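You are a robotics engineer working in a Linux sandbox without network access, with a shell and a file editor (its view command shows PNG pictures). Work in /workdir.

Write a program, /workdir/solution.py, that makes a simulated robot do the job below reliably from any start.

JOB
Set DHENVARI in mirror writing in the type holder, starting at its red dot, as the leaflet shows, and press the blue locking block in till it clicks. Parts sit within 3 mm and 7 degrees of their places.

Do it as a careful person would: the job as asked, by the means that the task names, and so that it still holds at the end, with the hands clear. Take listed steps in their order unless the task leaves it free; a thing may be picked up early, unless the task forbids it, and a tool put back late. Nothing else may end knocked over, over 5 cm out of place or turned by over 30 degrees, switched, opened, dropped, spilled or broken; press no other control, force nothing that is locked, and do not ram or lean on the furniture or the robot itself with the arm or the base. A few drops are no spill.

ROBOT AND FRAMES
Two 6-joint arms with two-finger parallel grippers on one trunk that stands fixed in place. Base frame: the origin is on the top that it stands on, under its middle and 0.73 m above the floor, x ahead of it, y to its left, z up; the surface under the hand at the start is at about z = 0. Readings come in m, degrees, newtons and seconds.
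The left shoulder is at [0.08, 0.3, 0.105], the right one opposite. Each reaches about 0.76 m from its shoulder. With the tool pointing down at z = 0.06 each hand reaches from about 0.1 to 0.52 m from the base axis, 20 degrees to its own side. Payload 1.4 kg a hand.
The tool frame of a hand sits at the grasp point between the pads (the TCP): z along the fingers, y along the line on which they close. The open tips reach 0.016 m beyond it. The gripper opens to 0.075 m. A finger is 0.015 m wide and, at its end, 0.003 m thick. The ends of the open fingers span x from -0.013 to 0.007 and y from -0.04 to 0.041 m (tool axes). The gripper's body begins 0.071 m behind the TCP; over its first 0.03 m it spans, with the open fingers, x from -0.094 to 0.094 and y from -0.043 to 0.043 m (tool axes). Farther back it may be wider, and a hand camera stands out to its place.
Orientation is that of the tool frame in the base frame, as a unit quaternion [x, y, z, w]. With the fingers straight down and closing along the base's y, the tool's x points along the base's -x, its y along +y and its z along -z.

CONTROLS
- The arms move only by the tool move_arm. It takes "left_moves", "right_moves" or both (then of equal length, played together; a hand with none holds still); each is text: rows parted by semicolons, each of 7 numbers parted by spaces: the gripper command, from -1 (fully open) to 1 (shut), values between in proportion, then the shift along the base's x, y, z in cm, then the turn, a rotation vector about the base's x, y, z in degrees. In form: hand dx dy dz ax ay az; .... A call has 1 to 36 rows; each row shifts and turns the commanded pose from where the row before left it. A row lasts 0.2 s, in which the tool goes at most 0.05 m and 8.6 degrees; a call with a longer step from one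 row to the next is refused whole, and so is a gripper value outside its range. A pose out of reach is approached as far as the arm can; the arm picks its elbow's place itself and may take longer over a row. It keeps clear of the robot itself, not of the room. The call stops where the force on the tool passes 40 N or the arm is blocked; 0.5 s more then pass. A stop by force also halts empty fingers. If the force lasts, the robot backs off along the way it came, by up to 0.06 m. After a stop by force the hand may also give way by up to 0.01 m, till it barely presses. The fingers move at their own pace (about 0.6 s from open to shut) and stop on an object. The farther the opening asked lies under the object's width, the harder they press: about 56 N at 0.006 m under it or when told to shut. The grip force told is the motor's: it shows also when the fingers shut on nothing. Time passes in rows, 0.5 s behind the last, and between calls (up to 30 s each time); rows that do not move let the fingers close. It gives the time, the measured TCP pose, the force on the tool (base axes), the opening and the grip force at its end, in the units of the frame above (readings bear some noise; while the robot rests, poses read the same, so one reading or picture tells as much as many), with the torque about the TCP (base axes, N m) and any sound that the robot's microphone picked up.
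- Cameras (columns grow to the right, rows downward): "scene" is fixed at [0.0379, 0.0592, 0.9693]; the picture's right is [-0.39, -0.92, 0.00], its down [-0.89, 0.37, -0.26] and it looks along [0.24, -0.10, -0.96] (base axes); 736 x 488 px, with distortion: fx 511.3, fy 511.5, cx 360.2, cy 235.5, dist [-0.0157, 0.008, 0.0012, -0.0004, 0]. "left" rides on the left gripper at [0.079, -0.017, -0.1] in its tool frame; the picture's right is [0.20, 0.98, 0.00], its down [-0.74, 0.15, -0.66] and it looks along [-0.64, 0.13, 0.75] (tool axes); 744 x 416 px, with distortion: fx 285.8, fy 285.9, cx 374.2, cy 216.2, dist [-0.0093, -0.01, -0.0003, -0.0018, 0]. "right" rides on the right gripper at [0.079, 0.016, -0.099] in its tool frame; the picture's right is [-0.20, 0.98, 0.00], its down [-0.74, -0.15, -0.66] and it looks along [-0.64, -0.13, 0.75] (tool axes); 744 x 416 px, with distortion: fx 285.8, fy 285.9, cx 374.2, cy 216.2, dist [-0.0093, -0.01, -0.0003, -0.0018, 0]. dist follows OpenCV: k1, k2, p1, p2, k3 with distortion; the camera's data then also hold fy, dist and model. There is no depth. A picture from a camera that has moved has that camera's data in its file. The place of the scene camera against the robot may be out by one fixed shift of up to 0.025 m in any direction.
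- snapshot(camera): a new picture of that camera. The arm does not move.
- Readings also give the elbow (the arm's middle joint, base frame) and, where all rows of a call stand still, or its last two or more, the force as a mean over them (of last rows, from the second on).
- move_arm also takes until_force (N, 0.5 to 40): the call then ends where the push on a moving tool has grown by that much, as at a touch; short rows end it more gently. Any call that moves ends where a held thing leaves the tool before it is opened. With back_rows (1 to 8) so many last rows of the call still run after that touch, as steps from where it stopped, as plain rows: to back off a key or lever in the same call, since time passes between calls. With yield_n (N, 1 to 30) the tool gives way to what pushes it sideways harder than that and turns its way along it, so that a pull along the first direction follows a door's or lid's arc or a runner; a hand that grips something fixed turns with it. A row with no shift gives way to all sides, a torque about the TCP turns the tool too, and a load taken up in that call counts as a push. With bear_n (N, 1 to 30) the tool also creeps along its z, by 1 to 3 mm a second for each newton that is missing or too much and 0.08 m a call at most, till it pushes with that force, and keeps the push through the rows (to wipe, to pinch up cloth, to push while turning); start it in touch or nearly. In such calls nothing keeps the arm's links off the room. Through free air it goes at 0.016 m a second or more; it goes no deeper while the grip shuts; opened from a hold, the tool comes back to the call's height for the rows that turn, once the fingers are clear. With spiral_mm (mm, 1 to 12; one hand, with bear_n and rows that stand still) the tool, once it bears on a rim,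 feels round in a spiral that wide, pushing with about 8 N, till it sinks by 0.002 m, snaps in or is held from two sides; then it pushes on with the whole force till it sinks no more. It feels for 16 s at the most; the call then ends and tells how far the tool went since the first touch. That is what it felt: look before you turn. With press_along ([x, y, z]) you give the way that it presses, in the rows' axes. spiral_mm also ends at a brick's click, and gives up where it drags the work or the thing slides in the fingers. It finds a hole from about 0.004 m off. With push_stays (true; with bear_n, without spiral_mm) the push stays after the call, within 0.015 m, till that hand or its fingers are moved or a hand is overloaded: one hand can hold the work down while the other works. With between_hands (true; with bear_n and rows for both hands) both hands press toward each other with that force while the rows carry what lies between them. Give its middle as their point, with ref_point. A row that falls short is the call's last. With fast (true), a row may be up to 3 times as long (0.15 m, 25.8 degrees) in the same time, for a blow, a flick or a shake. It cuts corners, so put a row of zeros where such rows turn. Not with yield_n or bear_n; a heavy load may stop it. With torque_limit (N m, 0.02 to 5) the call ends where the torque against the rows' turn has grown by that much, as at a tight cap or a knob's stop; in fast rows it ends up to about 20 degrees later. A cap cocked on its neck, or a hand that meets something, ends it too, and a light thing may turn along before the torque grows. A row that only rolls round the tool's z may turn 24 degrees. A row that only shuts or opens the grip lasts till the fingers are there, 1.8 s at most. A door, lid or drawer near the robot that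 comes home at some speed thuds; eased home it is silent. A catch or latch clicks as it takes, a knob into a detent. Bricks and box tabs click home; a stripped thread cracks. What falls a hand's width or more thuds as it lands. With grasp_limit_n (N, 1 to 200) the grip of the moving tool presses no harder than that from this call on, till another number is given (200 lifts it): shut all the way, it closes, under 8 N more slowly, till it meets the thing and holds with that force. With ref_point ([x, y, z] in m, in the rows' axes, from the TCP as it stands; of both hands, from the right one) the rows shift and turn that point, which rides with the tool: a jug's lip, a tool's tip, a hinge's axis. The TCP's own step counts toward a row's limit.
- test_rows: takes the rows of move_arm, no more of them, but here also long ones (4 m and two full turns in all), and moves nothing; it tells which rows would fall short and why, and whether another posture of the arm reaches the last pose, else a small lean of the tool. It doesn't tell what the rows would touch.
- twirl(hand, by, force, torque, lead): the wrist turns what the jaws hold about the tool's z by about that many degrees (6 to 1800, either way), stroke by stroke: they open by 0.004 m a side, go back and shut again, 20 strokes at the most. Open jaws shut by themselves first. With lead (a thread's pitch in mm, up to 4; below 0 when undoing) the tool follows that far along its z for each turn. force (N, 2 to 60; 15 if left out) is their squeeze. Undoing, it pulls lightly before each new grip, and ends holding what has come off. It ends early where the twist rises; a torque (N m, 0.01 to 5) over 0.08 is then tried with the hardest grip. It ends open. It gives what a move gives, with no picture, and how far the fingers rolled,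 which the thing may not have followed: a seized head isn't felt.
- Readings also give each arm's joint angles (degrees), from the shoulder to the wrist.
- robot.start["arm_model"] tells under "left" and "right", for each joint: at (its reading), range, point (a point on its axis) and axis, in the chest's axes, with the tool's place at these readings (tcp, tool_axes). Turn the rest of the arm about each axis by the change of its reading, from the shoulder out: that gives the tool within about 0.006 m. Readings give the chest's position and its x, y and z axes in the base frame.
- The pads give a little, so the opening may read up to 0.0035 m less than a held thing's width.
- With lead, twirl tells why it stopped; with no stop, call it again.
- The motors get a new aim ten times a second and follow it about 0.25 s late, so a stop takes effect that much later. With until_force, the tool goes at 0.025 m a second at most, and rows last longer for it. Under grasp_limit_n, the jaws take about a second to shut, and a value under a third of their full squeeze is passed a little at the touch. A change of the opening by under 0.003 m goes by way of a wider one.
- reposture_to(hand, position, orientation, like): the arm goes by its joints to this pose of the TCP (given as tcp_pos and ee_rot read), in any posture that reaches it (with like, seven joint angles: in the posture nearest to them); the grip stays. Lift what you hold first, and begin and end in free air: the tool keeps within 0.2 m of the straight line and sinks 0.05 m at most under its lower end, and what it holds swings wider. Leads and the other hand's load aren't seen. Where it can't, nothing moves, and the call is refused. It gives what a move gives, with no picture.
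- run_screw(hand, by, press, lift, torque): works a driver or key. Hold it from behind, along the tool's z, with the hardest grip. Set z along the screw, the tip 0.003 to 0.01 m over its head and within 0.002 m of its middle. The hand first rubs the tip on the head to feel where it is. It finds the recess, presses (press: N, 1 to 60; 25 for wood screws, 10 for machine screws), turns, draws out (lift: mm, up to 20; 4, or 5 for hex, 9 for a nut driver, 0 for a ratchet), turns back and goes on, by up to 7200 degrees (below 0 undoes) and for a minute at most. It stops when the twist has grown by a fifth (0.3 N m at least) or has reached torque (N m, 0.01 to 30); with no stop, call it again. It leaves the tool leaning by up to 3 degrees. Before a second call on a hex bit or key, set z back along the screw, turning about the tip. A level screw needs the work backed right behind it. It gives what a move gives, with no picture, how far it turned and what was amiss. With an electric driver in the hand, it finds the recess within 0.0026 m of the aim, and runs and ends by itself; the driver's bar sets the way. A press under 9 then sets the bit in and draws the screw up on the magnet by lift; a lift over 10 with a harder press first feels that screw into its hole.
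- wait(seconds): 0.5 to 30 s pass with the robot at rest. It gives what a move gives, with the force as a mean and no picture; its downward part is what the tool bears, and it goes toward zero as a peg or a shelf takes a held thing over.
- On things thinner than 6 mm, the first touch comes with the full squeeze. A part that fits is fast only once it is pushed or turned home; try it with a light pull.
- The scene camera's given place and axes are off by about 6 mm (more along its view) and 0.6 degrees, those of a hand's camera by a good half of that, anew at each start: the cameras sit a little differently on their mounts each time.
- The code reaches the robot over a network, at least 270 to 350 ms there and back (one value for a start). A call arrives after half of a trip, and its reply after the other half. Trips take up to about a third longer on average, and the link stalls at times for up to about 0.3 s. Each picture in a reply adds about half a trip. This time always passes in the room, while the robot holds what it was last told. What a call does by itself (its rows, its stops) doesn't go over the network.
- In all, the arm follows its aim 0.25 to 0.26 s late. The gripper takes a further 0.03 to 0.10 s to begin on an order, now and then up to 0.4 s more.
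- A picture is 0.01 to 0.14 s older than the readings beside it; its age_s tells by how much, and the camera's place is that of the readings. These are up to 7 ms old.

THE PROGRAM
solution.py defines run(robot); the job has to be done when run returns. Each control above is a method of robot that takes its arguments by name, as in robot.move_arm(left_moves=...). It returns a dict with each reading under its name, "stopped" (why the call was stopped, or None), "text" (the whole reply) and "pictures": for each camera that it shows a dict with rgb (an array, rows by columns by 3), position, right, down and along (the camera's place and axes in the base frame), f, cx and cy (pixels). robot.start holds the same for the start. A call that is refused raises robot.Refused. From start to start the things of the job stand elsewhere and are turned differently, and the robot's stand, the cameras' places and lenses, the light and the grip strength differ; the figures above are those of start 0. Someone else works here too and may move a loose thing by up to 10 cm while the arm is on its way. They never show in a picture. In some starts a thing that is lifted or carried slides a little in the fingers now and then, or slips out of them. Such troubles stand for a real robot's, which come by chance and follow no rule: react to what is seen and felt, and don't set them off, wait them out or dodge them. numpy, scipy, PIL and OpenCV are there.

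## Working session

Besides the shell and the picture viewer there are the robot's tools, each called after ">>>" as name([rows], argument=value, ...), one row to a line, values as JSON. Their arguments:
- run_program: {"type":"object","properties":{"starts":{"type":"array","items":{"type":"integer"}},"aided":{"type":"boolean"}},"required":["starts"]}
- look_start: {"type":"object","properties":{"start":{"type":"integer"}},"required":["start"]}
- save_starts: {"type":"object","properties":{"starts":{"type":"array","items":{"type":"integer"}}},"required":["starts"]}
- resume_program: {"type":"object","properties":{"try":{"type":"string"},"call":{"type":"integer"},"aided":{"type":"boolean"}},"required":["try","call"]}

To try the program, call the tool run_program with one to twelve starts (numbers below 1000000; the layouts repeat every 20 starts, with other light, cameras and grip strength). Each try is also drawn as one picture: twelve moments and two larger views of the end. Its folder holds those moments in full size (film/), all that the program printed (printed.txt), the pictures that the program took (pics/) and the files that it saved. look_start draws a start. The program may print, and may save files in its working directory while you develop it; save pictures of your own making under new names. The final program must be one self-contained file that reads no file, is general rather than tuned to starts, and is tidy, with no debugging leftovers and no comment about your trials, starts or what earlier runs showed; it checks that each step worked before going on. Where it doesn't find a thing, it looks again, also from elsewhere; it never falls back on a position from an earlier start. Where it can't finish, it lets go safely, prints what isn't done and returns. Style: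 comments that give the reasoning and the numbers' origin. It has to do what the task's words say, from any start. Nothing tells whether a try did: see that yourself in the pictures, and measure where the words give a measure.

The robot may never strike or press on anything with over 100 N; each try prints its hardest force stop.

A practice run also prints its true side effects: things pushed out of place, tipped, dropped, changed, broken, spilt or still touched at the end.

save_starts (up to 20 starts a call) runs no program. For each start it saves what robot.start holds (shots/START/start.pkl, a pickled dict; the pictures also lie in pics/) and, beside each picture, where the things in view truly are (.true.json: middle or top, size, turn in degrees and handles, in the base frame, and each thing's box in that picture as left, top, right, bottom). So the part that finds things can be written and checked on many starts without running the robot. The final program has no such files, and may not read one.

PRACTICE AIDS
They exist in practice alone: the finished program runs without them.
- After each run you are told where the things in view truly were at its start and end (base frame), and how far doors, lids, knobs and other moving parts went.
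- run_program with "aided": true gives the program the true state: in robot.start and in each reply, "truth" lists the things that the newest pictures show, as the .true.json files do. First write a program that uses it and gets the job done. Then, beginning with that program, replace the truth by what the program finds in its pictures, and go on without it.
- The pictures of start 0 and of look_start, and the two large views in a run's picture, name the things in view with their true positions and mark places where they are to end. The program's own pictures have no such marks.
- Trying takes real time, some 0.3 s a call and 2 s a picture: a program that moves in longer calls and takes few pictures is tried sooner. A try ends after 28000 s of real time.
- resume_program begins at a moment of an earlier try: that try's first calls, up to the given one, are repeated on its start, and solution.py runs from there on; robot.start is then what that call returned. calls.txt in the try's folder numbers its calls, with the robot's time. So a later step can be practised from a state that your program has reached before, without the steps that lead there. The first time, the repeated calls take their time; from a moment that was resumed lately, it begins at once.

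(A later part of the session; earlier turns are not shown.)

```bash
cd /workdir; cat src/c_arm.py
```

```text
# ------------------------------------------------------------------------------- arm model
JOINTS = [0, 1, 3, 4, 5, 6]            # the third entry of the robot's lists is no joint
NEARLY_STRAIGHT = 20 * DEG             # the elbow reads 14 degrees when it is straight
LINK_MASSES = np.array([1.2, 1.0, 0.45, 0.4, 0.8])   # kg, rough; only the sag's shape rests on them
# What is not known of an arm, as slices of one vector: its joints' zero points, their sag per N m,
# the place of its foot and of its camera. The sizes add up to the data sheet's 2 to 6 degrees.
OFFSETS, SAG, BASE, MOUNT = slice(0, 6), slice(6, 12), slice(12, 18), slice(18, 24)
ERROR_SIZES = np.r_[np.array([1, 1, 1, 2.5, 1.5, 2.5]) * DEG, np.array([0.01, 0.15, 0.2, 0.8, 0.8, 0.01]) * DEG,
                    np.array([15, 15, 5]) * MM, np.array([0.25, 0.4, 1.5]) * DEG, [3.5 * MM] * 3, [0.35 * DEG] * 3]
# What one picture's camera pose may differ from the calibrated model (play in the gears).
PLAY = np.diag(np.r_[[0.6 * MM] * 3, [0.2 * DEG] * 3] ** 2)


class ArmModel:
    """Kinematics of one arm, both as the motors read it and as calibrated against the kit."""

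    def __init__(self, start, hand):
        model = start["arm_model"][hand]
        chest = Pose(start["chest position"], np.array(start["chest axes"]).T)
        axes = np.array(model["axis"])[JOINTS] @ chest.R.T
        # The arms mirror each other; here every joint counts as the right arm's does.
        signs = np.sign(axes[range(6), [2, 1, 1, 1, 0, 2]]) * (1, 1, 1, 1, -1, -1)
        self.axes = axes * (signs / norm(axes))[:, None]
        self.points = chest.apply(np.array(model["point"])[JOINTS])
        self.rest = np.radians(model["at"])[JOINTS] * signs
        self.range = np.sort(np.radians(model["range"])[JOINTS] * signs[:, None])
        self.tool = chest * Pose(model["tcp"], Rotation.from_matrix(np.array(model["tool_axes"]).T).as_matrix())
        # Where the last two axes meet, in tool axes.
        along = (self.points[4] - self.points[5]) @ self.axes[5]
        self.centre = self.tool.inverse().apply(self.points[5] + along * self.axes[5])
        self.mount = self.tool.inverse() * View(start["pictures"][hand]).pose
        self.base = Pose()                # first guess of the robot's frame in the kit's frame
        self.errors = np.zeros(len(ERROR_SIZES))
        self.covariance = np.diag(ERROR_SIZES ** 2)
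        self.sightings = []               # (joint angles, camera pose, information, pull)
        self.mount_sighting = (np.zeros((6, 6)), np.zeros(6))

    def chain(self, q):
        """The tool's pose, and each joint's axis and point, in the robot's frame."""
        R, p = np.eye(3), np.zeros(3)
        axes, points = np.empty((6, 3)), np.empty((6, 3))
        for j, angle in enumerate(q - self.rest):
            axes[j], points[j] = R @ self.axes[j], R @ self.points[j] + p
            R = R @ rot(self.axes[j] * angle)
            p = points[j] - R @ self.points[j]
        return Pose(p, R) * self.tool, axes, points

    def read_pose(self, q):
        return self.chain(q)[0]

    def flat(self, vector):
        """A vector in the plane of the arm at rest, as a complex number (outward + i up)."""
        return complex(vector[0] * self.axes[1, 1] - vector[1] * self.axes[1, 0], vector[2])

    def solve(self, pose):
        """Joint angles at which the motors read this pose (elbow up; straight if it is too far)."""
        across, (foot, shoulder, elbow, wrist) = self.axes[1], self.points[:4]
        centre = pose.apply(self.centre) - foot
        swing = np.angle(complex(self.flat(centre).real, centre @ across))
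        axes = rot_z(-swing) @ pose.R @ self.tool.R.T   # how the hand is turned from its rest
        roll_axis = axes @ self.axes[5]
        pitch = self.flat(roll_axis) / self.flat(self.axes[5])
        pitch /= abs(pitch)
        reach = (complex(norm(centre[:2]), centre[2]) + pitch * self.flat(wrist - self.tool.apply(self.centre))
                 - self.flat(shoulder - foot))
        upper, fore = self.flat(elbow - shoulder), self.flat(wrist - elbow)
        cosine = (abs(reach) ** 2 + abs(upper) ** 2 - abs(fore) ** 2) / (2 * abs(reach * upper))
        raised = reach * abs(upper / reach) * np.exp(1j * np.arccos(np.clip(cosine, -1, 1)))
        slopes = -np.angle([raised / upper, (reach - raised) / fore, pitch])
        sideways = np.arcsin(self.axes[5] @ across) - np.arcsin(np.clip(roll_axis @ across, -1, 1))
        unrolled = rot(across * slopes[2]) @ rot(self.axes[4] * sideways)
        rolled = unrolled.T @ axes @ self.axes[4]
        roll = np.arctan2(rolled @ cross_matrix(self.axes[5]) @ self.axes[4], rolled @ self.axes[4])
        return self.rest + (swing, slopes[0], slopes[1] - slopes[0], slopes[2] - slopes[1], sideways, roll)

    def margin(self, q):
        """How far the joints are from their stops, the elbow from being straight and the wrist from the trunk."""
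        # Swung past a right angle with the elbow folded, the wrist comes up against the trunk.
        trunk = max(94 * DEG - abs(q[0]), 125 * DEG - q[2])
        # The elbow's last 10 degrees add only 5 mm of reach, so they count as 4.
        stretch = 0.4 * (q[2] - NEARLY_STRAIGHT)
        return min((q - self.range[:, 0]).min(), (self.range[:, 1] - q).min(), stretch, trunk)

    def gravity_torques(self, q):
        """The torque of the arm's own weight about each joint."""
        tool, axes, points = self.chain(q)
        centres = np.vstack([(points[1:5] + points[2:6]) / 2, tool.apply([-0.04, 0, -0.09])])
        beyond = np.triu(np.ones((6, 6)))[:, 1:] * LINK_MASSES
        levers = beyond @ centres - beyond.sum(1)[:, None] * points
        return -9.81 * (levers[:, 1] * axes[:, 0] - levers[:, 0] * axes[:, 1])

    def true_base(self):
        """The robot's frame in the kit's frame; its error turns about the shoulder."""
        return (self.base * Pose(self.points[0])).moved(self.errors[BASE]) * Pose(-self.points[0])

    def true_mount(self):
        return self.mount.moved(self.errors[MOUNT])

    def bent(self, q):
        """The joints' true angles at these motor angles."""
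        return q + self.errors[OFFSETS] + self.errors[SAG] * self.gravity_torques(q)

    def true_pose(self, q):
        """Where the tool truly is in the kit's frame."""
        return self.true_base() * self.read_pose(self.bent(q))

    def true_solve(self, pose, with_sag=True):
        """Motor angles that truly put the tool at this pose in the kit's frame."""
        bent = self.solve(self.true_base().inverse() * pose)
        q = bent - self.errors[OFFSETS]
        return q + bent - self.bent(q) if with_sag else q

    def camera(self, q):
        """The camera's pose in the kit's frame, and its rates with the arm's errors (6 x 24)."""
        base, torques = self.true_base(), self.gravity_torques(q)
        tool, axes, points = self.chain(q + self.errors[OFFSETS] + self.errors[SAG] * torques)
        tool, axes, points = base * tool, axes @ base.R.T, base.apply(points)
        camera = tool * self.true_mount()
        rates = np.zeros((6, len(self.errors)))
        rates[:, OFFSETS] = np.vstack([np.cross(axes, camera.p - points).T, axes.T])
        rates[:, SAG] = rates[:, OFFSETS] * torques
        rates[:, BASE] = np.eye(6)
        rates[:3, BASE][:, 3:] = -cross_matrix(camera.p - base.apply(self.points[0]))
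        rates[:, MOUNT] = np.kron(np.eye(2), tool.R)
        return camera, rates

    def calibrate(self):
        """Least-squares estimate of the arm's errors from all its sightings of the kit."""
        for _ in range(2):
            info = np.diag(ERROR_SIZES ** -2.0)
            pull = -info @ self.errors
            info[MOUNT, MOUNT] += self.mount_sighting[0]
            pull[MOUNT] += self.mount_sighting[1] - self.mount_sighting[0] @ self.errors[MOUNT]
            for q, seen, seen_info, seen_pull in self.sightings:
                camera, rates = self.camera(q)
                soften = np.linalg.inv(np.eye(6) + seen_info @ PLAY)
                info += rates.T @ soften @ seen_info @ rates
                pull += rates.T @ soften @ (seen_info @ seen.minus(camera) + seen_pull)
            self.covariance = np.linalg.inv(info)
            self.errors = self.errors + self.covariance @ pull

    def sight_fingertips(self, views, opening):
        """Fixes the camera's place on the hand by where the open fingertips show; tells whether they do."""
        # Over several pictures the ground is bright somewhere, while the fingers stay black.
        greys = [view.rgb.mean(-1) for view in views]
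        grey = np.percentile([g / np.median(g) for g in greys], 75, axis=0).astype(np.float32)
        view = views[0].at(self.true_mount())
        tips = np.array([(4 * MM, side * (opening / 2 + 2.1 * MM), 15.3 * MM) for side in (-1, 1)])
        misses = []
        for pixel in view.project(tips):
            window = cv2.resize(cv2.getRectSubPix(grey, (61, 61), tuple(pixel)), None, fx=4, fy=4,
                                interpolation=cv2.INTER_CUBIC)
            dark = window < np.percentile(window, [3, 60]) @ (0.6, 0.4)
            _, labels, stats, _ = cv2.connectedComponentsWithStats(dark.astype(np.uint8))
            finger = np.argwhere(labels == 1 + np.argmax(stats[1:, cv2.CC_STAT_AREA]))
            apex = finger[finger[:, 0] < finger[:, 0].min() + 12].mean(0)[::-1]
            misses += list((apex + 0.5) / 4 - 30.5)
        rates = view.pixel_rates(tips).reshape(4, 6)
        spread = rates @ self.covariance[MOUNT, MOUNT] @ rates.T + np.eye(4)
        if misses @ np.linalg.solve(spread, misses) > 5 ** 2:   # five standard deviations: not the fingers
            return False
        weighted = rates.T / 0.7 ** 2   # a tip is found to 0.7 pixels
        self.mount_sighting = (weighted @ rates, weighted @ (misses + rates @ self.errors[MOUNT]))
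        self.calibrate()
        return True
```

```bash
cd /workdir; cat src/f_move.py
```

```text
# ------------------------------------------------------------------------------- moving
class Setback(Exception):
    """A step did not turn out as it should; the part is looked for and tried again."""


class NoWay(Setback):
    """An arm cannot get to a pose, and has not set out for it."""


# The joints' friction holds the arm up to 0.7 degrees short of its aim. A dying shake about
# the aim (degrees, times a weight for each joint) leaves it within about 0.5 mm instead.
SHAKE = np.outer([1.6, -1.4, 1.2, -1.0, 0.8, -0.6, 0.4, 0], [0.5, 1, -1, 0.8, 0.7, 0.7]) * DEG


class Arm:
    """One arm: keeps track of what it was told, moves it and tells where it truly is."""

    def __init__(self, robot, hand):
        self.robot, self.hand = robot, hand
        self.model = ArmModel(robot.start, hand)
        self.touch_up = Pose()       # what the latest picture adds to the calibrated model
        self.jaws = FULLY_OPEN       # the opening asked for
        self.held = None             # the part between the fingers, in tool axes
        self.droop = np.zeros(6)     # how far from its aim the arm comes to rest
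        self.aim_unsure = False      # after a stop, it is not known how far the rows got
        self.clicked = False         # whether the last thing heard was a catch taking, not letting go
        self.read(robot.start)
        self.aim = self.home = self.q

    def read(self, reply):
        """Takes over the readings of a reply."""
        turn = Rotation.from_quat(reply[self.hand + "_ee_rot"]).as_matrix()
        self.q = self.model.solve(Pose(reply[self.hand + "_tcp_pos"], turn))
        self.opening = reply[self.hand + "_opening"]
        self.force = reply[self.hand + "_wrist_force"][2]
        for sound in re.findall("snap|click|pop", str(reply.get("heard"))):
            self.clicked = sound != "pop"

    def lost_hold(self):
        """Whether the jaws have shut farther than the pads' give (3.5 mm, data sheet) can explain."""
        return self.opening < self.held.kind.size.min() - 3.5 * MM

    def pose(self):
        """Where the tool truly is in the kit's frame."""
        return self.touch_up * self.model.true_pose(self.q)

    def pose_at(self, aim):
        """Where the tool would come to rest with this aim."""
        return self.touch_up * self.model.true_pose(aim + self.droop)

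    def aimed_pose(self):
        return self.pose_at(self.aim)

    def margin(self, pose):
        return self.model.margin(self.model.true_solve(pose, with_sag=False))

    def joints(self, pose):
        """The aim with which the tool comes to rest at this pose."""
        q = self.model.true_solve(self.touch_up.inverse() * pose)
        if self.model.margin(q) < -1 * DEG:
            raise NoWay(f"the {self.hand} arm cannot reach a pose")
        return q - self.droop

    def line(self, *legs):
        """Joint angles along straight legs, each given as (tool pose, rows)."""
        path, start = [], self.aimed_pose()
        for end, rows in legs:
            twist = end.minus(start)
            rows = max(rows, int(norm(twist[:3]) / 0.025 + 1), int(norm(twist[3:]) / (5 * DEG) + 1))
            path += [self.joints(start.moved(twist * (row + 1) / rows)) for row in range(rows)]
            start = end
        return path

    def play(self, path, settle=0.0):
        """Moves through the joint angles, a row each, then shakes with that strength."""
        path = list(path) + (list(path[-1] + settle * SHAKE) if settle else [])
        low, high = self.model.range.T   # an aim beyond a stop would be cut short unnoticed
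        path = [np.clip(q, low + 0.2 * DEG, high - 0.2 * DEG) for q in path]
        for first in range(0, len(path), 36):
            poses = [self.model.read_pose(q) for q in [self.aim] + path[first:first + 36]]
            steps = np.array([after.minus(before) for before, after in zip(poses, poses[1:])])
            # A call takes 36 rows, and a plain row 0.05 m and 8.6 degrees.
            fast = bool(norm(steps[:, :3]).max() > 0.048 or norm(steps[:, 3:]).max() > 8.4 * DEG)
            rows = np.c_[np.full(len(steps), 1 - 2 * self.jaws / FULLY_OPEN), steps[:, :3] * 100, steps[:, 3:] / DEG]
            text = ";".join(" ".join(f"{value:.4f}" for value in row) for row in rows)
            try:
                reply = self.robot.move_arm(**{self.hand + "_moves": text}, fast=fast)
            except self.robot.Refused as refusal:
                raise Setback(f"a move was refused: {refusal}") from refusal
            self.read(reply)
            self.aim = path[first:first + 36][-1]
            log("play", self.hand, len(rows), "t", reply["clock"], "tcp", self.pose().p * 1e3, "off", self.pose().minus(self.aimed_pose()) / np.r_[[MM] * 3, [DEG] * 3], "F", reply[self.hand + "_wrist_force"], "op", self.opening, reply["stopped"] or "")
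            # A row that falls short ends the call like a stop, and the aim stays where the arm got to.
            stop = reply["stopped"] or next((reply[key] for key in reply if "out of reach" in key), None)
            if stop:
                self.aim, self.aim_unsure = self.q - self.droop, True
                raise Setback(f"the {self.hand} arm was stopped: {stop}")
            if self.held and self.lost_hold():
                raise Setback("it has slipped out of the fingers")
        miss = self.q - self.aim - self.droop
        if settle >= 1 and (self.aim_unsure or np.abs(miss).max() > 3 * DEG):   # more than weight and friction do
            self.aim, self.aim_unsure = self.q - self.droop, False
        elif settle >= 1:
            self.droop += 0.6 * miss

    def move(self, *legs, settle=0.0):
        self.play(self.line(*legs), settle)

    def set_jaws(self, opening):
        """Asks for an opening, and gives the one that is reached."""
        self.jaws = min(opening, FULLY_OPEN)
        self.play([self.aim])
        return self.opening

    def rising(self):
        """The way up to the height of transit."""
        here = self.aimed_pose()
        over = hovering(here, self.held)
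        rise = over.p[2] - here.p[2]
        if rise < 4 * MM:
            return []
        with contextlib.suppress(NoWay):
            return self.line((here.shifted(0.2 * rise * UP), 1), (over, 2), (over, 1))
        # With a joint at its end, the arm can still be raised as a whole from the shoulder.
        lever = norm((self.model.read_pose(self.aim).p - self.model.points[1])[:2])
        return [self.aim - share * rise / lever * np.eye(6)[1] for share in (0.2, 0.6, 1, 1)]

    def arc(self, start, end, inward, upward):
        """Joint angles from one posture to another, no lower than the height of transit; or None."""
        twist = self.model.read_pose(end).minus(self.model.read_pose(start))
        # Up to 60 mm or 18 degrees a row, with a gentle start and end.
        way = norm(twist[:3]) + 2 * abs(inward) + 2 * upward
        rows = int(1.5 * max(way / 0.055, np.abs(end - start).sum() / (22 * DEG))) + 2
        foot = self.model.true_base().apply(self.model.points[0])
        path = []
        for share in (1 - np.cos(np.linspace(0, np.pi, rows + 1)[1:-1])) / 2:
            pose = self.pose_at(start + share * (end - start))
            toward = (foot - pose.p) * (1, 1, 0)
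            pose.p[2] = max(pose.p[2], hovering(pose, self.held).p[2])
            pose.p += np.sin(np.pi * share) * (inward * toward / norm(toward) + upward * UP)
            q = self.model.true_solve(self.touch_up.inverse() * pose)
            if q[2] < NEARLY_STRAIGHT - 2 * DEG:
                return None
            path.append(np.clip(q - self.droop, *self.model.range.T))
        return path + [end]

    def freest_way(self, start, end, room):
        """The arc between two postures that keeps the clearest of things, or None if all would touch."""
        def clearance(q):
            pose = self.pose_at(q)
            free = room.clearance(pose, self.jaws)
            return min(free, room.distances(pose.apply(self.held.corners())).min()) if self.held else free

        # No way can be asked to be freer than its ends are.
        enough = min(clearance(start), clearance(end), 12 * MM)
        best, best_free = None, min(enough - 2 * MM, -2 * MM)
        for bulge in ((0, 0), (0.04, 0), (-0.04, 0), (0, 0.04), (0.08, 0), (-0.08, 0), (0.06, 0.06), (0.13, 0)):
            path = self.arc(start, end, *bulge)
            free = min(map(clearance, path)) if path else -np.inf
            if free > best_free + MM:
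                best, best_free = path, free
            if best_free > enough - 2 * MM:
                break
        return best

    def travel(self, goal, room, jaws=None):
        """Rises, then goes to a pose at or over the height of transit, if need be by way of the home posture."""
        if self.aim_unsure:
            self.play(self.rising() or [self.aim], settle=1)
        if jaws is not None:
            self.play(self.rising())   # the fingers open only once they are clear of everything
            self.jaws = min(jaws, FULLY_OPEN)
        path = self.rising()
        start, end = path[-1] if path else self.aim, self.joints(goal)
        legs = [self.freest_way(start, end, room)]
        if not all(legs):
            legs = [self.freest_way(start, self.home, room), self.freest_way(self.home, end, room)]
        if not all(legs):
            raise NoWay(f"the {self.hand} arm has no free way")
        self.play(sum(legs, path))
```

```bash
cd /workdir; cat src/h_job.py
```

```text
# ------------------------------------------------------------------------------- the job
WORD = "DHENVARI"
ORDER = [SLUGS[letter] for letter in WORD] + [BLOCK]
PAD_GIVE = 1 * MM    # by how much the opening reads less than the width of what is held (to 0.25 mm)
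HARDEST_PRESS = 25   # N; the catch takes at under 15, and the robot stops itself at 40
MOST_STEPS = 160     # five times what nine parts need if each is read, turned and set
MOST_SETBACKS = 40   # four for each part and a few for the looking


def place_of(kind):
    """The pose in which a part belongs: packed against the ones before it, from the red dot on."""
    taken = sum(other.size[0] for other in ORDER[:ORDER.index(kind)])
    return Pose((0, -SLOT_HALF[1] + taken + kind.size[0] / 2, SLOT_FLOOR + kind.size[2] / 2), TYPE_AXES)


def in_place(part, distance=2.2 * MM):
    """Whether a part sits so near to its place and within 5 degrees (the job allows 3 mm and 7)."""
    place = place_of(part.kind)
    place.p[1] += np.clip(part.pose.p[1] - place.p[1], 0, 1.5 * MM)   # slack that the next part takes up
    misses = [(part.pose * Pose(R=rot_z(turn * np.pi))).minus(place) for turn in range(1 + part.kind.symmetric)]
    return any(norm(miss[:3]) < distance and norm(miss[3:]) < 5 * DEG for miss in misses)


def with_axes_swapped(part, first, second):
    """The pose of a box in the same place whose two sides of nearly equal length were mixed up."""
    R = part.pose.R.copy()
    R[:, [first, second]] = R[:, [second, first]] * (1, -1)
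    R = R if R[2, 2] > -0.5 else R @ FACE_DOWN
    return Pose(part.pose.p + (half_height(part.kind, R) - half_height(part.kind, part.pose.R)) * UP, R)


class Typesetter(Bench):
    """The job itself: takes the parts one by one, sets them and checks the row."""

    def __init__(self, robot):
        super().__init__(robot)
        self.grasp = None      # the grasp last tried
        self.failed = []       # styles of the grasps that came to nothing
        self.misfits = []      # for each time that the block did not fit, the turn that would explain it
        self.chores = [self.find_kit, self.calibrate_arms, self.search]   # to be done before the next part

    def approach(self, part, grasp):
        """Brings the open fingers round a part, checking in pictures that it is still there."""
        arm = grasp.arm

        def tool_for_part(close):
            """The tool's pose for the grasp by a new picture; over 10 mm or 14 degrees off, it needs a new plan."""
            part.distance = np.inf   # only a picture that shows the fingers too is good enough now
            if part not in self.look(arm, hanging_free=not close, discover=not close)[1] and not (close and part.shy):
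                part.shy = self.confirm(part) and close
                raise Setback("it does not show where it was")
            tool = part.pose * grasp.held.pose.inverse()
            if norm(tool.minus(grasp.tool) * (1, 1, 1, 0.04, 0.04, 0.04)) > 10 * MM:
                raise Setback("it has been moved")
            return tool

        self.go(arm, hovering(grasp.tool), grasp.jaws + 10 * MM)
        tool = tool_for_part(close=False)
        if self.room(part).clearance(tool, grasp.jaws) < -2 * MM:
            raise Setback("something is in the fingers' way")
        arm.jaws = grasp.jaws
        arm.move((hovering(tool), 1), (tool.shifted(20 * MM * UP), 2), settle=1)
        arm.move((tool, 4), settle=0.8)
        for tries_left in (2, 1, 0):
            miss = tool_for_part(close=True).minus(arm.pose())[:3]
            log("grasp miss", miss / MM)
            # Sideways the soft arm centres itself as the jaws shut; too deep is worse than too high.
            beside = np.abs((miss * (1, 1, 0)) @ tool.R[:, :2]) / (1.5 * MM, 3 * MM)
            propped = arm.pose().p[2] - arm.aimed_pose().p[2] > 7 * MM   # more than friction can explain
            if propped or not tries_left or (beside.max() < 1 and -2 * MM < miss[2] < 1.2 * MM):
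                break
            arm.move((arm.aimed_pose().shifted(0.8 * miss), 1), settle=0.8)
        # A part that is hard to get at is moved by whatever hold there is, but not set with it.
        if norm(miss) > (4 * MM if grasp.goal is None else 7.5 * MM):
            raise Setback("the fingers do not get round it")
        if propped:
            arm.move((arm.pose(), 2))

    def take(self, part, grasp):
        """Grips a part, and checks by the opening that it is held as planned."""
        arm, self.grasp = grasp.arm, grasp
        part.pose = grasp.tool * grasp.held.pose   # for a symmetric part, the way round that was planned
        self.approach(part, grasp)
        held = arm.pose().inverse() * part.pose
        widths = [arm.set_jaws(0) + PAD_GIVE]
        # The block's sides differ by as little as 1 mm, which takes a few grips to be sure of.
        while part.kind is BLOCK and len(widths) < 4 and 0.3 * MM < abs(np.mean(widths) - grasp.width) < 4 * MM:
            arm.set_jaws(grasp.jaws)
            widths.append(arm.set_jaws(0) + PAD_GIVE)
        width = np.mean(widths)
        width -= np.clip(width - grasp.width, 0, grasp.span - grasp.width)   # a skew part may be held by its corners
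        log("gripped", part.kind.name, grasp.width, width, np.array(widths) / MM)
        axis = np.argmin(np.abs(part.kind.size - width))
        # Unread slugs stand for widths of 13 to 16 mm, and a leaning part is seldom met square.
        if abs(part.kind.size[axis] - width) > (4 if part.leaning() else 2.5 if part.kind.name == "?" else 1.5) * MM:
            self.forget(part)
            raise Setback("the fingers did not shut on it")
        if axis != grasp.axis and not part.leaning():
            part.pose, part.sure = with_axes_swapped(part, axis, grasp.axis), part.kind.name not in SLUGS
            raise Setback("it lies otherwise than it looked")
        # The pads have turned it square and pushed it to their middle.
        closing = held.R[:, axis]
        arm.held = Part(part.kind, Pose(held.p * (1, 0, 1), levelling(closing, (0, np.sign(closing[1]), 0)) @ held.R))
        self.parts.remove(part)

    def let_go(self, arm, part, sure=True):
        """Opens the jaws on a part that is to rest so, and rises; tells whether a picture bears that out."""
        arm.held, part.sure = None, sure and part.kind.name != "?"
        self.parts.append(part)
        arm.set_jaws(self.grasp.width + 14 * MM)
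        arm.play(arm.rising() or [arm.aim])
        return part in self.look(arm)[1] or self.confirm(part)

    def put_down(self, goal):
        """Puts the held part on a free spot."""
        arm, spot = self.grasp.arm, goal[0]
        self.go(arm, hovering(put_pose(arm.held, *goal), arm.held))
        self.look(arm)
        tool = put_pose(arm.held, *goal)
        taken = any(norm((part.pose.p - spot)[:2]) < 35 * MM for part in self.parts)
        if taken or self.room().clearance(tool, self.grasp.jaws) < -2.5 * MM:
            raise Setback("the place to put it down is not free")
        arm.move((hovering(tool, arm.held), 1), (tool.shifted(8 * MM * UP), 3), (tool.shifted(-2 * MM * UP), 2),
                 settle=0.6)
        held = Part(arm.held.kind, arm.pose() * arm.held.pose)
        R = settled(held.pose.R)
        rest = Pose((*held.pose.p[:2], spot[2] + half_height(held.kind, R)), R)
        self.let_go(arm, Part(held.kind, rest), sure=not held.leaning())

    def seat(self):
        """Sets the held part into the slot, which is only 1.4 mm wider, and brings it home."""
        arm, kind, lean = self.grasp.arm, self.grasp.held.kind, self.grasp.lean
        place = place_of(kind)

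        def tool(x, y, z, across=0.0, along=0.0):
            return seating_pose(arm.held, place.p, lean * x, y, z, lean * across, along)

        def foot():
            """How many mm the part's foot is from its place."""
            down = -kind.size[2] / 2 * UP
            log_once("    foot", kind.name, ((arm.pose() * arm.held.pose).apply(down) - place.apply(down)) / MM * (lean, 1, 1), rotvec((arm.pose() * arm.held.pose).R @ TYPE_AXES.T) / DEG)
            return ((arm.pose() * arm.held.pose).apply(down) - place.apply(down)) / MM

        gap = 4 if kind is BLOCK else 6   # mm from the part before it: twice the arm's error or more
        self.go(arm, hovering(tool(-2, gap, 0, 6), arm.held))
        self.look(arm)
        arm.move((hovering(tool(-2, gap, 0, 6), arm.held), 1), (tool(-2, gap, 17, 6), 3), settle=1)
        self.look(arm, discover=False)
        self.chores, arm.clicked = [self.check_row], False
        foot()  # log
        if kind is BLOCK:
            # It has under 2 mm to spare, so it goes down along the last slug, pushing the row tight.
            arm.move((tool(-2, gap, 14, 6), 2), (tool(-2, -8, 13, 6), 4), settle=0.3)
            gap = -5
        # Leaning by 6 degrees, its low edge dips 2 mm into the slot while the high one lands on the rim.
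        # The low edge then finds the far wall, and the high one drops in. The joints are soft, so
        # aiming 10 mm beyond a wall presses with a few newtons.
        start = -2
        for tries_left in range(5, -1, -1):
            arm.move((tool(start, gap, 2, 6), 5))
            # Over more than 3 mm of rim it would stick, so it is rather lifted and set down nearer.
            short = -1.2 - lean * foot()[0]
            if abs(short) < 2 or foot()[2] < 7.5 or tries_left in (0, 2):
                arm.move((tool(start + 12, gap, -1, 6), 6), settle=0.3)
                foot()  # log
                arm.move((tool(6, gap, -8, 3), 3), (tool(0, gap, -8, 0), 3))
                if foot()[2] < 5.5 or arm.clicked:   # on the rim it would read 7 to 10
                    break
            start += np.clip(short, -2.5, 2.5)
            arm.move((tool(start, gap, 15, 6), 4))
        else:
            self.doubt_block(arm.held, 90)
            raise Setback("it did not go into the slot")
        if kind is BLOCK:
            self.press_home(arm, tool)
        else:
            # The foot leads, so that it pushes the slugs before it low down and tips none over.
            arm.move((tool(0, gap, 1, 0, 3), 2), (tool(0, -12, 0, 0, 3), 7), settle=0.3)
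            arm.move((tool(0, foot()[1] - 4, 0, 0, 1.5), 2))
        foot()  # log
        part = Part(kind, place)
        shown = self.let_go(arm, part)
        log("set", kind.name, shown, part.pose.minus(place) / np.r_[[MM] * 3, [DEG] * 3])
        if not (arm.clicked if kind is BLOCK else shown and in_place(part)):
            raise Setback("it has not come to sit in its place")
        self.row.append(kind.name)
        self.chores = [self.check_row] if kind is BLOCK else []

    def doubt_block(self, held, turn):
        """The block looks alike from all sides but fits one way up, so failing twice, it is taken to lie turned."""
        if held.kind is BLOCK:
            self.misfits.append(turn)
            if self.misfits.count(turn) % 2 == 0:
                held.pose *= Pose(R=rot([0, turn * DEG, 0]))

    def press_home(self, arm, tool):
        """Aims ever deeper, about 0.8 N a millimetre at most, until the catch is heard."""
        depth = 8
        while not arm.clicked and arm.force < HARDEST_PRESS and depth < 60:
            depth += min(HARDEST_PRESS + 2 - arm.force, 8)
            arm.move((tool(0, -2, -depth), 3))
        # A light pull would undo the catch again, so the hand keeps bearing down until it is open.
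        arm.move((arm.pose().shifted(-5 * MM * UP), 4))
        if not arm.clicked:
            self.doubt_block(arm.held, 180)
            raise Setback("it did not click")

    def check_row(self):
        """Looks at the row from two sides, and cuts it back to before a part that neither bears out."""
        doubted = list(self.row)
        for azimuth in (130, 230, 180):
            if doubted:
                middle = np.mean([place_of(kind).p for kind in ORDER if kind.name in doubted], axis=0)
                for kind in ORDER[:len(self.row)]:
                    self.parts = [part for part in self.parts if part.kind is not kind] + [Part(kind, place_of(kind))]
                seen = self.look_from(middle, azimuth * DEG, 65 * DEG)[1]
                # The block has only its outline to be measured by, but its catch tells its place.
                good = [part.kind.name for part in seen if part.kind.name in doubted
                        and in_place(part, (4.5 if part.kind is BLOCK else 3) * MM)]
                doubted = [name for name in doubted if name not in good]
        log("CHECK", self.row, doubted)
        for name in self.row[::-1] if doubted else []:
            self.forget(self.part(name))
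            self.row.pop()
            if name == doubted[0]:
                break

    def find(self, kind):
        """The part of this kind, or else one that may hide it or has not been read yet, or None."""
        def candidate():
            others = [part for part in self.parts if part.on_type() or (part.kind.name == "?" and kind is not BLOCK)]
            return self.part(kind.name) or min(others, key=lambda part: (not part.on_type(), part.sure), default=None)

        for searches in range(3):
            self.thorough = searches > 0
            # All parts are sought, since a lost one may lie where the next is to be put.
            self.search(lambda: candidate() and len(self.parts) > len(SLUGS))
            if candidate():
                return candidate()
            self.unseen[:] = 1
        return None

    def free_hand(self):
        """After a setback: lets go of a doubtful grip, notes a lost part, or puts aside what is still held."""
        arm = self.grasp.arm
        if arm.held and arm.lost_hold():
            self.forget(Part(arm.held.kind, arm.pose()))
            arm.held, self.chores = None, [self.check_row]   # it may have fallen on the row
        if arm.held:
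            self.grasp.held = arm.held
            goal = plan_aside(self.room(), self.grasp, arm.pose().p)
            if goal is None:
                raise Setback("there is no place to put it down")
            self.put_down(goal)
        elif arm.jaws == 0:
            arm.set_jaws(self.grasp.jaws)

    def step(self, part, kind):
        """Does the next thing toward setting a part, which is of this kind or yet unread."""
        if part.kind is kind and kind is not BLOCK and in_place(part):
            self.row.append(kind.name)
            return
        place = place_of(kind).p
        in_the_way = [other for other in self.parts if other.on_type()] or [
            other for other in self.parts if other is not part and other.kind.name not in self.row
            and (np.abs(other.pose.p - place) < (0.035, 0.04, 1)).all()]
        part = max(in_the_way, key=lambda other: other.pose.p[1], default=part)
        if not part.sure:
            self.examine(part)
            return
        room, target = self.room(part), place if part.kind is kind else None
        grasp = None if in_the_way or part.leaning() else plan_move(self.arms, room, part, target, self.failed)
        grasp = grasp or plan_rescue(self.arms, room, part, self.failed)
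        if grasp is None:
            self.forget(part)
            raise Setback("there is no way to get hold of it")
        log("PLAN", part.kind.name, grasp.arm.hand, grasp.axis, grasp.tilt / DEG, grasp.jaws, grasp.span, grasp.lean, grasp.goal and (grasp.goal[0] / MM, round(grasp.goal[1] / DEG), round(grasp.goal[2] / DEG)))
        self.failed.append(grasp.style())
        self.take(part, grasp)
        if grasp.goal:
            self.put_down(grasp.goal)
        else:
            self.seat()
        self.failed.pop()

    def work(self):
        """Takes one step after another; what goes wrong is looked at afresh and tried another way."""
        setbacks = 0
        for _ in range(MOST_STEPS):
            kind = ORDER[min(len(self.row), len(ORDER) - 1)]
            try:
                if self.grasp:
                    self.free_hand()
                if self.chores:
                    self.chores[0]()
                    self.chores.pop(0)
                    continue
                part = len(self.row) < len(ORDER) and setbacks < MOST_SETBACKS and self.find(kind)
                if not part:
                    return
                self.step(part, kind)
            except (Setback, ValueError, cv2.error) as setback:   # the latter two: a picture that gives no fit
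                setbacks += 1
                log("SETBACK", kind.name, setback, "" if isinstance(setback, Setback) else _tb.format_exc())
                print(f"{kind.name}: {setback}")

    def withdraw(self):
        """Puts down whatever is still held, and takes both hands clear."""
        for _ in range(3 if self.grasp else 0):
            with contextlib.suppress(Setback):
                self.free_hand()
        for arm in self.busy:
            if arm.held:   # there is no way to a free spot, so it is lowered where it is
                held = Part(arm.held.kind, arm.pose() * arm.held.pose)
                with contextlib.suppress(Setback):
                    arm.move((arm.pose().shifted((ground(held.pose.p) - held.corners()[:, 2].min()) * UP), 8))
                with contextlib.suppress(Setback):
                    self.let_go(arm, held)
            with contextlib.suppress(Setback):
                self.park(arm)


def run(robot):
    """Does the job, takes the hands clear in any case, and says how far it got."""
    setter = Typesetter(robot)
    for stage in (setter.work, setter.withdraw):
        try:
            stage()
        except Exception as error:
            log("ERROR", _tb.format_exc())
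            print(f"Cannot go on: {error!r}")
    missing = [kind.name for kind in ORDER[len(setter.row):]]
    if missing or setter.chores:
        print("Not done:", "still to be set are " + ", ".join(missing) if missing else "the last check")
    else:
        print(f"{WORD} is set, and the block has clicked in.")
```

```bash
cd /workdir; cat src/g_look.py
```

```text
# ------------------------------------------------------------------------------- looking
# The region to be searched, as cells of 20 mm: the board and the table round its open sides.
CELLS = np.array([(x, y, 0) for x in np.arange(-0.17, 0.16, 0.02) for y in np.arange(-0.40, 0.41, 0.02)])
CELLS[:, 2] = ground(CELLS) + 12 * MM
SIGHT = 0.27   # beyond this distance a pixel covers a millimetre, and letters run together
# Tool axes: from the camera to the ground through the open parts of its picture; the middle one first.
CLEAR_RAYS = np.array([(-0.36, 0, 0.93), (-0.33, 0.45, 0.83), (-0.33, -0.45, 0.83)])


class Bench:
    """The arms, what is known of the parts, and the looking that keeps it up to date."""

    def __init__(self, robot):
        self.robot = robot
        self.arms = [Arm(robot, hand) for hand in HANDS]
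        self.parts = []                            # every part seen, except the one in a hand
        self.row = []                              # names of those that sit in the slot
        self.unseen = np.ones(len(CELLS))          # how much each cell is still worth a look
        self.outlooks = []                         # poses to search from, with the cells they cover
        self.thorough = False                      # whether to search the unlikely places too
        self.random = np.random.default_rng(0)
        self.busy = []                             # arms that are not parked

    def part(self, name):
        return next((part for part in self.parts if part.kind.name == name), None)

    def room(self, without=None):
        return Room(self.arms[0].model.true_base(), [part for part in self.parts if part is not without])

    def forget(self, part):
        """Drops a part from the list. It is sought within 0.1 m first, as far as things get moved."""
        self.parts = [other for other in self.parts if other is not part]
        self.unseen = 1 + 50 * np.exp(-(norm(CELLS[:, :2] - part.pose.p[:2]) / 0.08) ** 2)

    def park(self, arm):
        """Takes an arm out to its own side, where it is in nobody's way."""
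        side = np.sign(arm.model.points[0, 1])
        place = Pose((0.27, side * 0.47, 0.11), pointing_down(side * 40 * DEG))
        arm.travel(arm.model.true_base() * place, self.room())
        self.busy = [other for other in self.busy if other is not arm]

    def go(self, arm, goal, jaws=None):
        """Takes an arm to a pose, after the other one has made room."""
        for other in self.busy:
            if other is not arm:
                self.park(other)
        self.busy = [arm]
        arm.travel(goal, self.room(), jaws)

    def can_go(self, arm, pose):
        """Takes the open hand to a pose to look from, if there is a way."""
        with contextlib.suppress(NoWay):
            self.go(arm, pose, FULLY_OPEN)
            return True
        return False

    def snapshot(self, arm):
        """A picture from where the model has the camera, and how unsure that pose is."""
        reply = self.robot.snapshot(camera=arm.hand)
        view = View(reply["pictures"][arm.hand])
        log_picture(reply)
        model = arm.model
        arm.q = model.solve(view.pose * model.mount.inverse())
        on_hand = view.at(model.true_mount())
        for hull in gripper_hulls(arm.opening):
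            on_hand.hide(hull, 2 if model.mount_sighting[0].any() else 12)
        view.pose, rates = model.camera(arm.q)
        return view, rates @ model.covariance @ rates.T + PLAY

    def locate(self, arm, view, covariance, hanging_free=True):
        """Corrects the view's pose by the kit's edges, if half of them match, and learns about the arm from it."""
        edges = view.at(view.pose)
        edges.free = view.free.copy()
        for part in self.parts:
            edges.hide(part.corners(), 2)
        if arm.held:
            edges.hide(arm.model.true_pose(arm.q).apply(arm.held.corners()), 5)
        fit = fit_kit(edges, covariance)
        matched = fit is not None and fit[3] > 0.5
        log("locate", arm.hand, fit and round(fit[3], 2), fit and fit[0].minus(view.pose) / np.r_[[MM] * 3, [DEG] * 3])
        if matched:
            view.pose = fit[0]
            if hanging_free:
                arm.model.sightings.append((arm.q, *fit[:3]))
                arm.model.calibrate()
        arm.touch_up = view.pose * arm.model.camera(arm.q)[0].inverse()
        return matched

    def look(self, arm, hanging_free=True, discover=True):
        """Takes a picture and updates what is known; gives its finder and the parts seen in it."""
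        view, covariance = self.snapshot(arm)
        self.locate(arm, view, covariance, hanging_free)
        finder = PartFinder(view)
        if arm.held:
            self.measure_held(arm, finder)
            view.hide(arm.pose().apply(arm.held.corners()), 5)
        seen = [part for part in self.parts if self.follow(finder, part)]
        if discover:
            for new in finder.find_all(self.beyond_doubt(seen), self.thorough):
                if self.admit(new, seen, arm.held):
                    seen.append(new)
            self.unseen[self.covered(view)] = 0
        log_parts(self, seen, finder)
        return finder, seen

    @staticmethod
    def follow(finder, part):
        """Checks that a part is where it was, and measures it anew if this picture is better."""
        view = finder.view
        in_view = view.sees(part.pose.apply(EDGE_POINTS * part.kind.size)).mean()
        if norm(view.pose.p - part.pose.p) > SIGHT or in_view < 0.45:
            return False

        def cost(_, R):
            # One outline tells a box's turn only to some 10 degrees, so what was known counts too.
            return 0.005 * Rotation.from_matrix(R @ part.pose.R.T).magnitude() / DEG

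        new = refine([finder], part.kind, part.pose, steps=(2, 1, 0.5, 0.25, 0.12), cost=cost)[1]
        if not finder.shows(new):
            return False
        if new.distance < part.distance + 0.02 or norm(new.pose.p - part.pose.p) > 3 * MM:
            part.pose, part.distance = new.pose, new.distance
        return True

    def beyond_doubt(self, seen):
        """The parts that have just been seen or sit in the row."""
        return [part for part in self.parts if part in seen or part.kind.name in self.row]

    def admit(self, new, seen, held):
        """Adds a newly found part, unless it contradicts what is better known."""
        name, seen = new.kind.name, self.beyond_doubt(seen)
        if name != "?" and any(part and part.kind is new.kind for part in seen + [held]):
            return False
        # The middles of two parts are 11 mm apart at least; an unread box may be some mm off besides.
        near = [part for part in self.parts
                if norm(part.pose.p - new.pose.p) < (16 if name == "?" and part not in seen else 9) * MM]
        if any(part.kind.name not in ("?", name) and (name == "?" or part.distance < new.distance or part in seen)
               for part in near):
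            return False
        self.parts = [part for part in self.parts if part not in near and (name == "?" or part.kind.name != name)]
        self.parts.append(new)
        return True

    @staticmethod
    def measure_held(arm, finder):
        """Notices if the part has slid down between the pads."""
        tool, kind = arm.pose(), arm.held.kind
        pose, closing = tool * arm.held.pose, tool.R[:, 1]
        down = closing * closing[2] - UP
        # One picture hardly tells a slide from a shift across, so only small shifts are allowed for.
        moves = np.array(list(itertools.product(np.arange(0, 12, 0.5), (0, -0.7, 0.7), (0, -0.6, 0.6))))
        places = pose.p + moves @ [down, np.cross(closing, down), closing] * MM
        scores = finder.score(kind, places, np.tile(pose.R, (len(moves), 1, 1))) - np.abs(moves) @ (0.01, 0.03, 0.02)
        best = np.argmax(scores)
        gain = scores[best] - scores[moves[:, 0] <= 1].max()
        log("held", kind.name, "%.2f %.2f" % finder.scores(Part(kind, Pose(places[best], pose.R))), moves[best], round(gain, 2))
        # Glints and the hand's shadow gain up to a tenth for each point that a score can reach.
        if gain > (0.3 if kind.name in SLUGS else 0.12):
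            arm.held = Part(kind, tool.inverse() * pose.shifted(moves[best, 0] * MM * down))

    @staticmethod
    def covered(view):
        """The cells in which a part would show whole, near and steeply enough to be read."""
        toward = view.pose.p - CELLS
        whole = view.sees(CELLS[:, None] + corners(np.array([30, 30, 24]) * MM)).all(1)
        return whole & (norm(toward) < SIGHT) & (toward[:, 2] > np.sin(38 * DEG) * norm(toward))

    @staticmethod
    def viewpoint(arm, target, R, ray, height=HOVER):
        """The pose with these tool axes that has the target on this ray of the camera."""
        tool = hovering(Pose(R=R)).shifted((height - HOVER) * UP)
        camera, ray = tool.apply(arm.model.mount.p), R @ ray
        return tool.shifted((target - camera - ray * (target[2] - camera[2]) / ray[2]) * (1, 1, 0))

    @staticmethod
    def can_look(arm, pose, room):
        return arm.margin(pose) > 5 * DEG and room.clearance(pose, FULLY_OPEN) > 8 * MM

    def find_kit(self):
        """Looks along the table for the red dot, which ties the kit's frame to the robot's."""
        for arm, x, y in [(self.arms[y < 0], x, y) for x, y in
                          ((0.27, -0.04), (0.27, 0.1), (0.35, -0.1), (0.35, 0.1), (0.27, -0.25), (0.27, 0.25))]:
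            out = np.linspace(arm.aim, arm.joints(Pose((x, y, 0.11), pointing_down(0))), 13)
            arm.play(out[1:])
            view, covariance = self.snapshot(arm)
            for pixel, turn in itertools.product(find_red_dots(view), (0, 4, -4, 8, -8, 12, -12)):
                kit = Pose(view.on_plane(pixel, HOLDER_TOP), rot_z(turn * DEG)) * Pose(-RED_DOT)
                # Once the dot is laid on its place, mostly the camera's turn about it is unsure.
                arm.model.base = kit.inverse()
                view_in_kit = view.at(kit.inverse() * view.pose)
                if self.locate(arm, view_in_kit, covariance):
                    dot_there = norm(view_in_kit.project(RED_DOT) - pixel) < 4
                    if dot_there:
                        self.arms[arm is self.arms[0]].model.base = arm.model.true_base()
                        self.busy = [arm] + [other for other in self.arms if other is not arm]
                        return
                arm.model, arm.touch_up = ArmModel(self.robot.start, arm.hand), Pose()
            arm.play(out[-2::-1])
        raise Setback("the type holder was not found")

    def calibrate(self, arm):
        """Pictures of the holder with the hand turned in different ways tell the arm's errors."""
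        side = np.sign(arm.model.points[0, 1])
        views = []
        for yaw, tilt, height in ((0, 0, 0.09), (-45, 0, HOVER), (-90, 15, 0.08), (-90, -15, HOVER), (-130, 0, 0.08),
                                  (40, 0, 0.08), (-20, -15, 0.08), (-70, 0, 0.09), (20, -15, HOVER)):
            R, room = pointing_down(side * yaw * DEG, tilt * DEG), self.room()
            poses = (self.viewpoint(arm, (-nearer, side * (y + nearer), HOLDER_TOP), R, CLEAR_RAYS[0], height)
                     for y in (0, 0.05, 0.1) for nearer in (0, 0.015, 0.03, 0.045))
            pose = next((pose for pose in poses if self.can_look(arm, pose, room)), None)
            if pose is None or not self.can_go(arm, pose):
                continue
            view, covariance = self.snapshot(arm)
            self.locate(arm, view, covariance)
            views.append(view)
            if len(views) >= 5 and len(arm.model.sightings) >= 4 and arm.model.sight_fingertips(views, arm.opening):
                log("errors", arm.hand, arm.model.errors / np.r_[[DEG] * 12, [MM] * 3, [DEG] * 3, [MM] * 3, [DEG] * 3])
                arm.touch_up = Pose()
                return
        if len(arm.model.sightings) < 3:
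            raise Setback(f"the {arm.hand} camera does not find the kit's edges")

    def calibrate_arms(self):
        """Calibrates both arms, first the one that is over the holder."""
        for arm in list(self.busy) + [arm for arm in self.arms if arm not in self.busy]:
            self.calibrate(arm)

    def choose_outlooks(self):
        """A grid of poses over the board, shifted and turned at random so that no two searches are alike."""
        room, self.outlooks = self.room(), []
        shift, turn = self.random.uniform(-0.025, 0.025, 3) * (1, 1, 0), self.random.uniform(-25, 25)
        for arm in self.arms:
            view = View(self.robot.start["pictures"][arm.hand]).at(arm.model.true_mount())
            for hull in gripper_hulls(FULLY_OPEN):
                view.hide(hull, 6)
            for x, y, yaw in itertools.product(np.arange(-0.13, 0.15, 0.055), np.arange(-0.36, 0.37, 0.06),
                                               (0, 50, -50, 100, -100)):
                pose = Pose((x, y, 0.11) + shift, pointing_down((yaw + turn) * DEG))
                if self.can_look(arm, pose, room):
                    self.outlooks.append((arm, pose, self.covered(view.at(pose * view.pose))))

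    def search(self, found=lambda: False):
        """Looks where most is yet unseen, until found() holds or all has been seen."""
        def worth(outlook):
            """Unseen cells for the way to go; a picture takes as long as 0.7 m, a change of arms as 0.4 m."""
            arm, pose, cells = outlook
            way = norm(pose.minus(places[arm.hand]) * (1, 1, 1, 0.15, 0.15, 0.15)) + 0.4 * (arm not in self.busy)
            return self.unseen[cells].sum() / (0.7 + way)

        if not found():
            self.choose_outlooks()
        while not found():
            places = {arm.hand: arm.pose() for arm in self.arms}
            arm, pose, cells = max(self.outlooks, key=worth)
            if self.unseen[cells].sum() < 4:   # stray cells only, which the next search's grid takes in
                return
            if self.can_go(arm, pose):
                self.look(arm)
                self.unseen[cells] = 0
            cells[:] = False

    def look_from(self, target, azimuth, elevation, unlike=(), discover=False):
        """A close look at a place from as near to that side as an arm can get.

        The side differs by 20 degrees at least from those of the finders in unlike. Returns
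        what look() does, or None and no parts."""
        wanted = rot_z(azimuth) @ (np.cos(elevation), 0, np.sin(elevation))
        taken = [finder.view.pose.p - target for finder in unlike]
        options = []
        for step, tilt, ray in itertools.product(range(24), (-30, -15, 0, 18), CLEAR_RAYS):
            R = pointing_down(step * 15 * DEG, tilt * DEG)
            side = -R @ ray / norm(ray)
            if all(side @ other < np.cos(20 * DEG) * norm(other) for other in taken):
                options += [(norm(side - wanted) + 0.3 * abs(ray[1]) + 0.25 * (arm not in self.busy), arm, R, ray)
                            for arm in self.arms]
        room = self.room()
        for _, arm, R, ray in sorted(options, key=lambda option: option[0]):
            pose = self.viewpoint(arm, target, R, ray)
            if self.can_look(arm, pose, room) and self.can_go(arm, pose):
                return self.look(arm, discover=discover)
        return None, []

    def confirm(self, part):
        """A second look, from above, at a part that did not show; it is forgotten if it is not there."""
        part.distance = np.inf
        if part in self.parts and part in self.look_from(part.pose.p, np.pi, 65 * DEG, discover=True)[1]:
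            return True
        if part in self.parts:
            self.forget(part)
        return False

    def examine(self, part):
        """Finds out from pictures from all round what a part is and how it lies."""
        along = part.pose.R[:, 0 if abs(part.pose.R[2, 2]) > 0.5 else 2]
        finders = []
        for turn in (0, 90, 180, 270):
            finder = self.look_from(part.pose.p, np.arctan2(along[1], along[0]) + turn * DEG, 45 * DEG, finders)[0]
            finders += [finder] if finder and finder.view.sees(part.corners()).mean() > 0.7 else []
        self.parts = [other for other in self.parts if other is not part]
        box = finders and likeliest_box(finders, part)
        log("examined", part.kind.name, part.pose.p / MM, box and (box.kind.size / MM, box.pose.p / MM, box.pose.R[2], [round(float(finder.scores(box)[1]), 2) for finder in finders]))
        if not box:
            self.forget(part)
            raise Setback("what was taken for a part does not show from other sides")
        if part.kind is BLOCK:
            # Its two ends look alike; if it toppled off the board, its top points away from it.
            box = min(box.both_ways(), key=lambda end: depth_in_board(end.pose.apply(5 * MM * UP)) - end.pose.R[2, 2])
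        else:
            # Letters that are known to be elsewhere are left out: from the side an A is much like a V.
            box = read_letter(finders, box, [kind for kind in SLUGS.values() if not self.part(kind.name)])
        log("read", box.kind.name, box.pose.R[:, 2], box.pose.R[2])
        box.sure = True
        self.admit(box, [], None)
```

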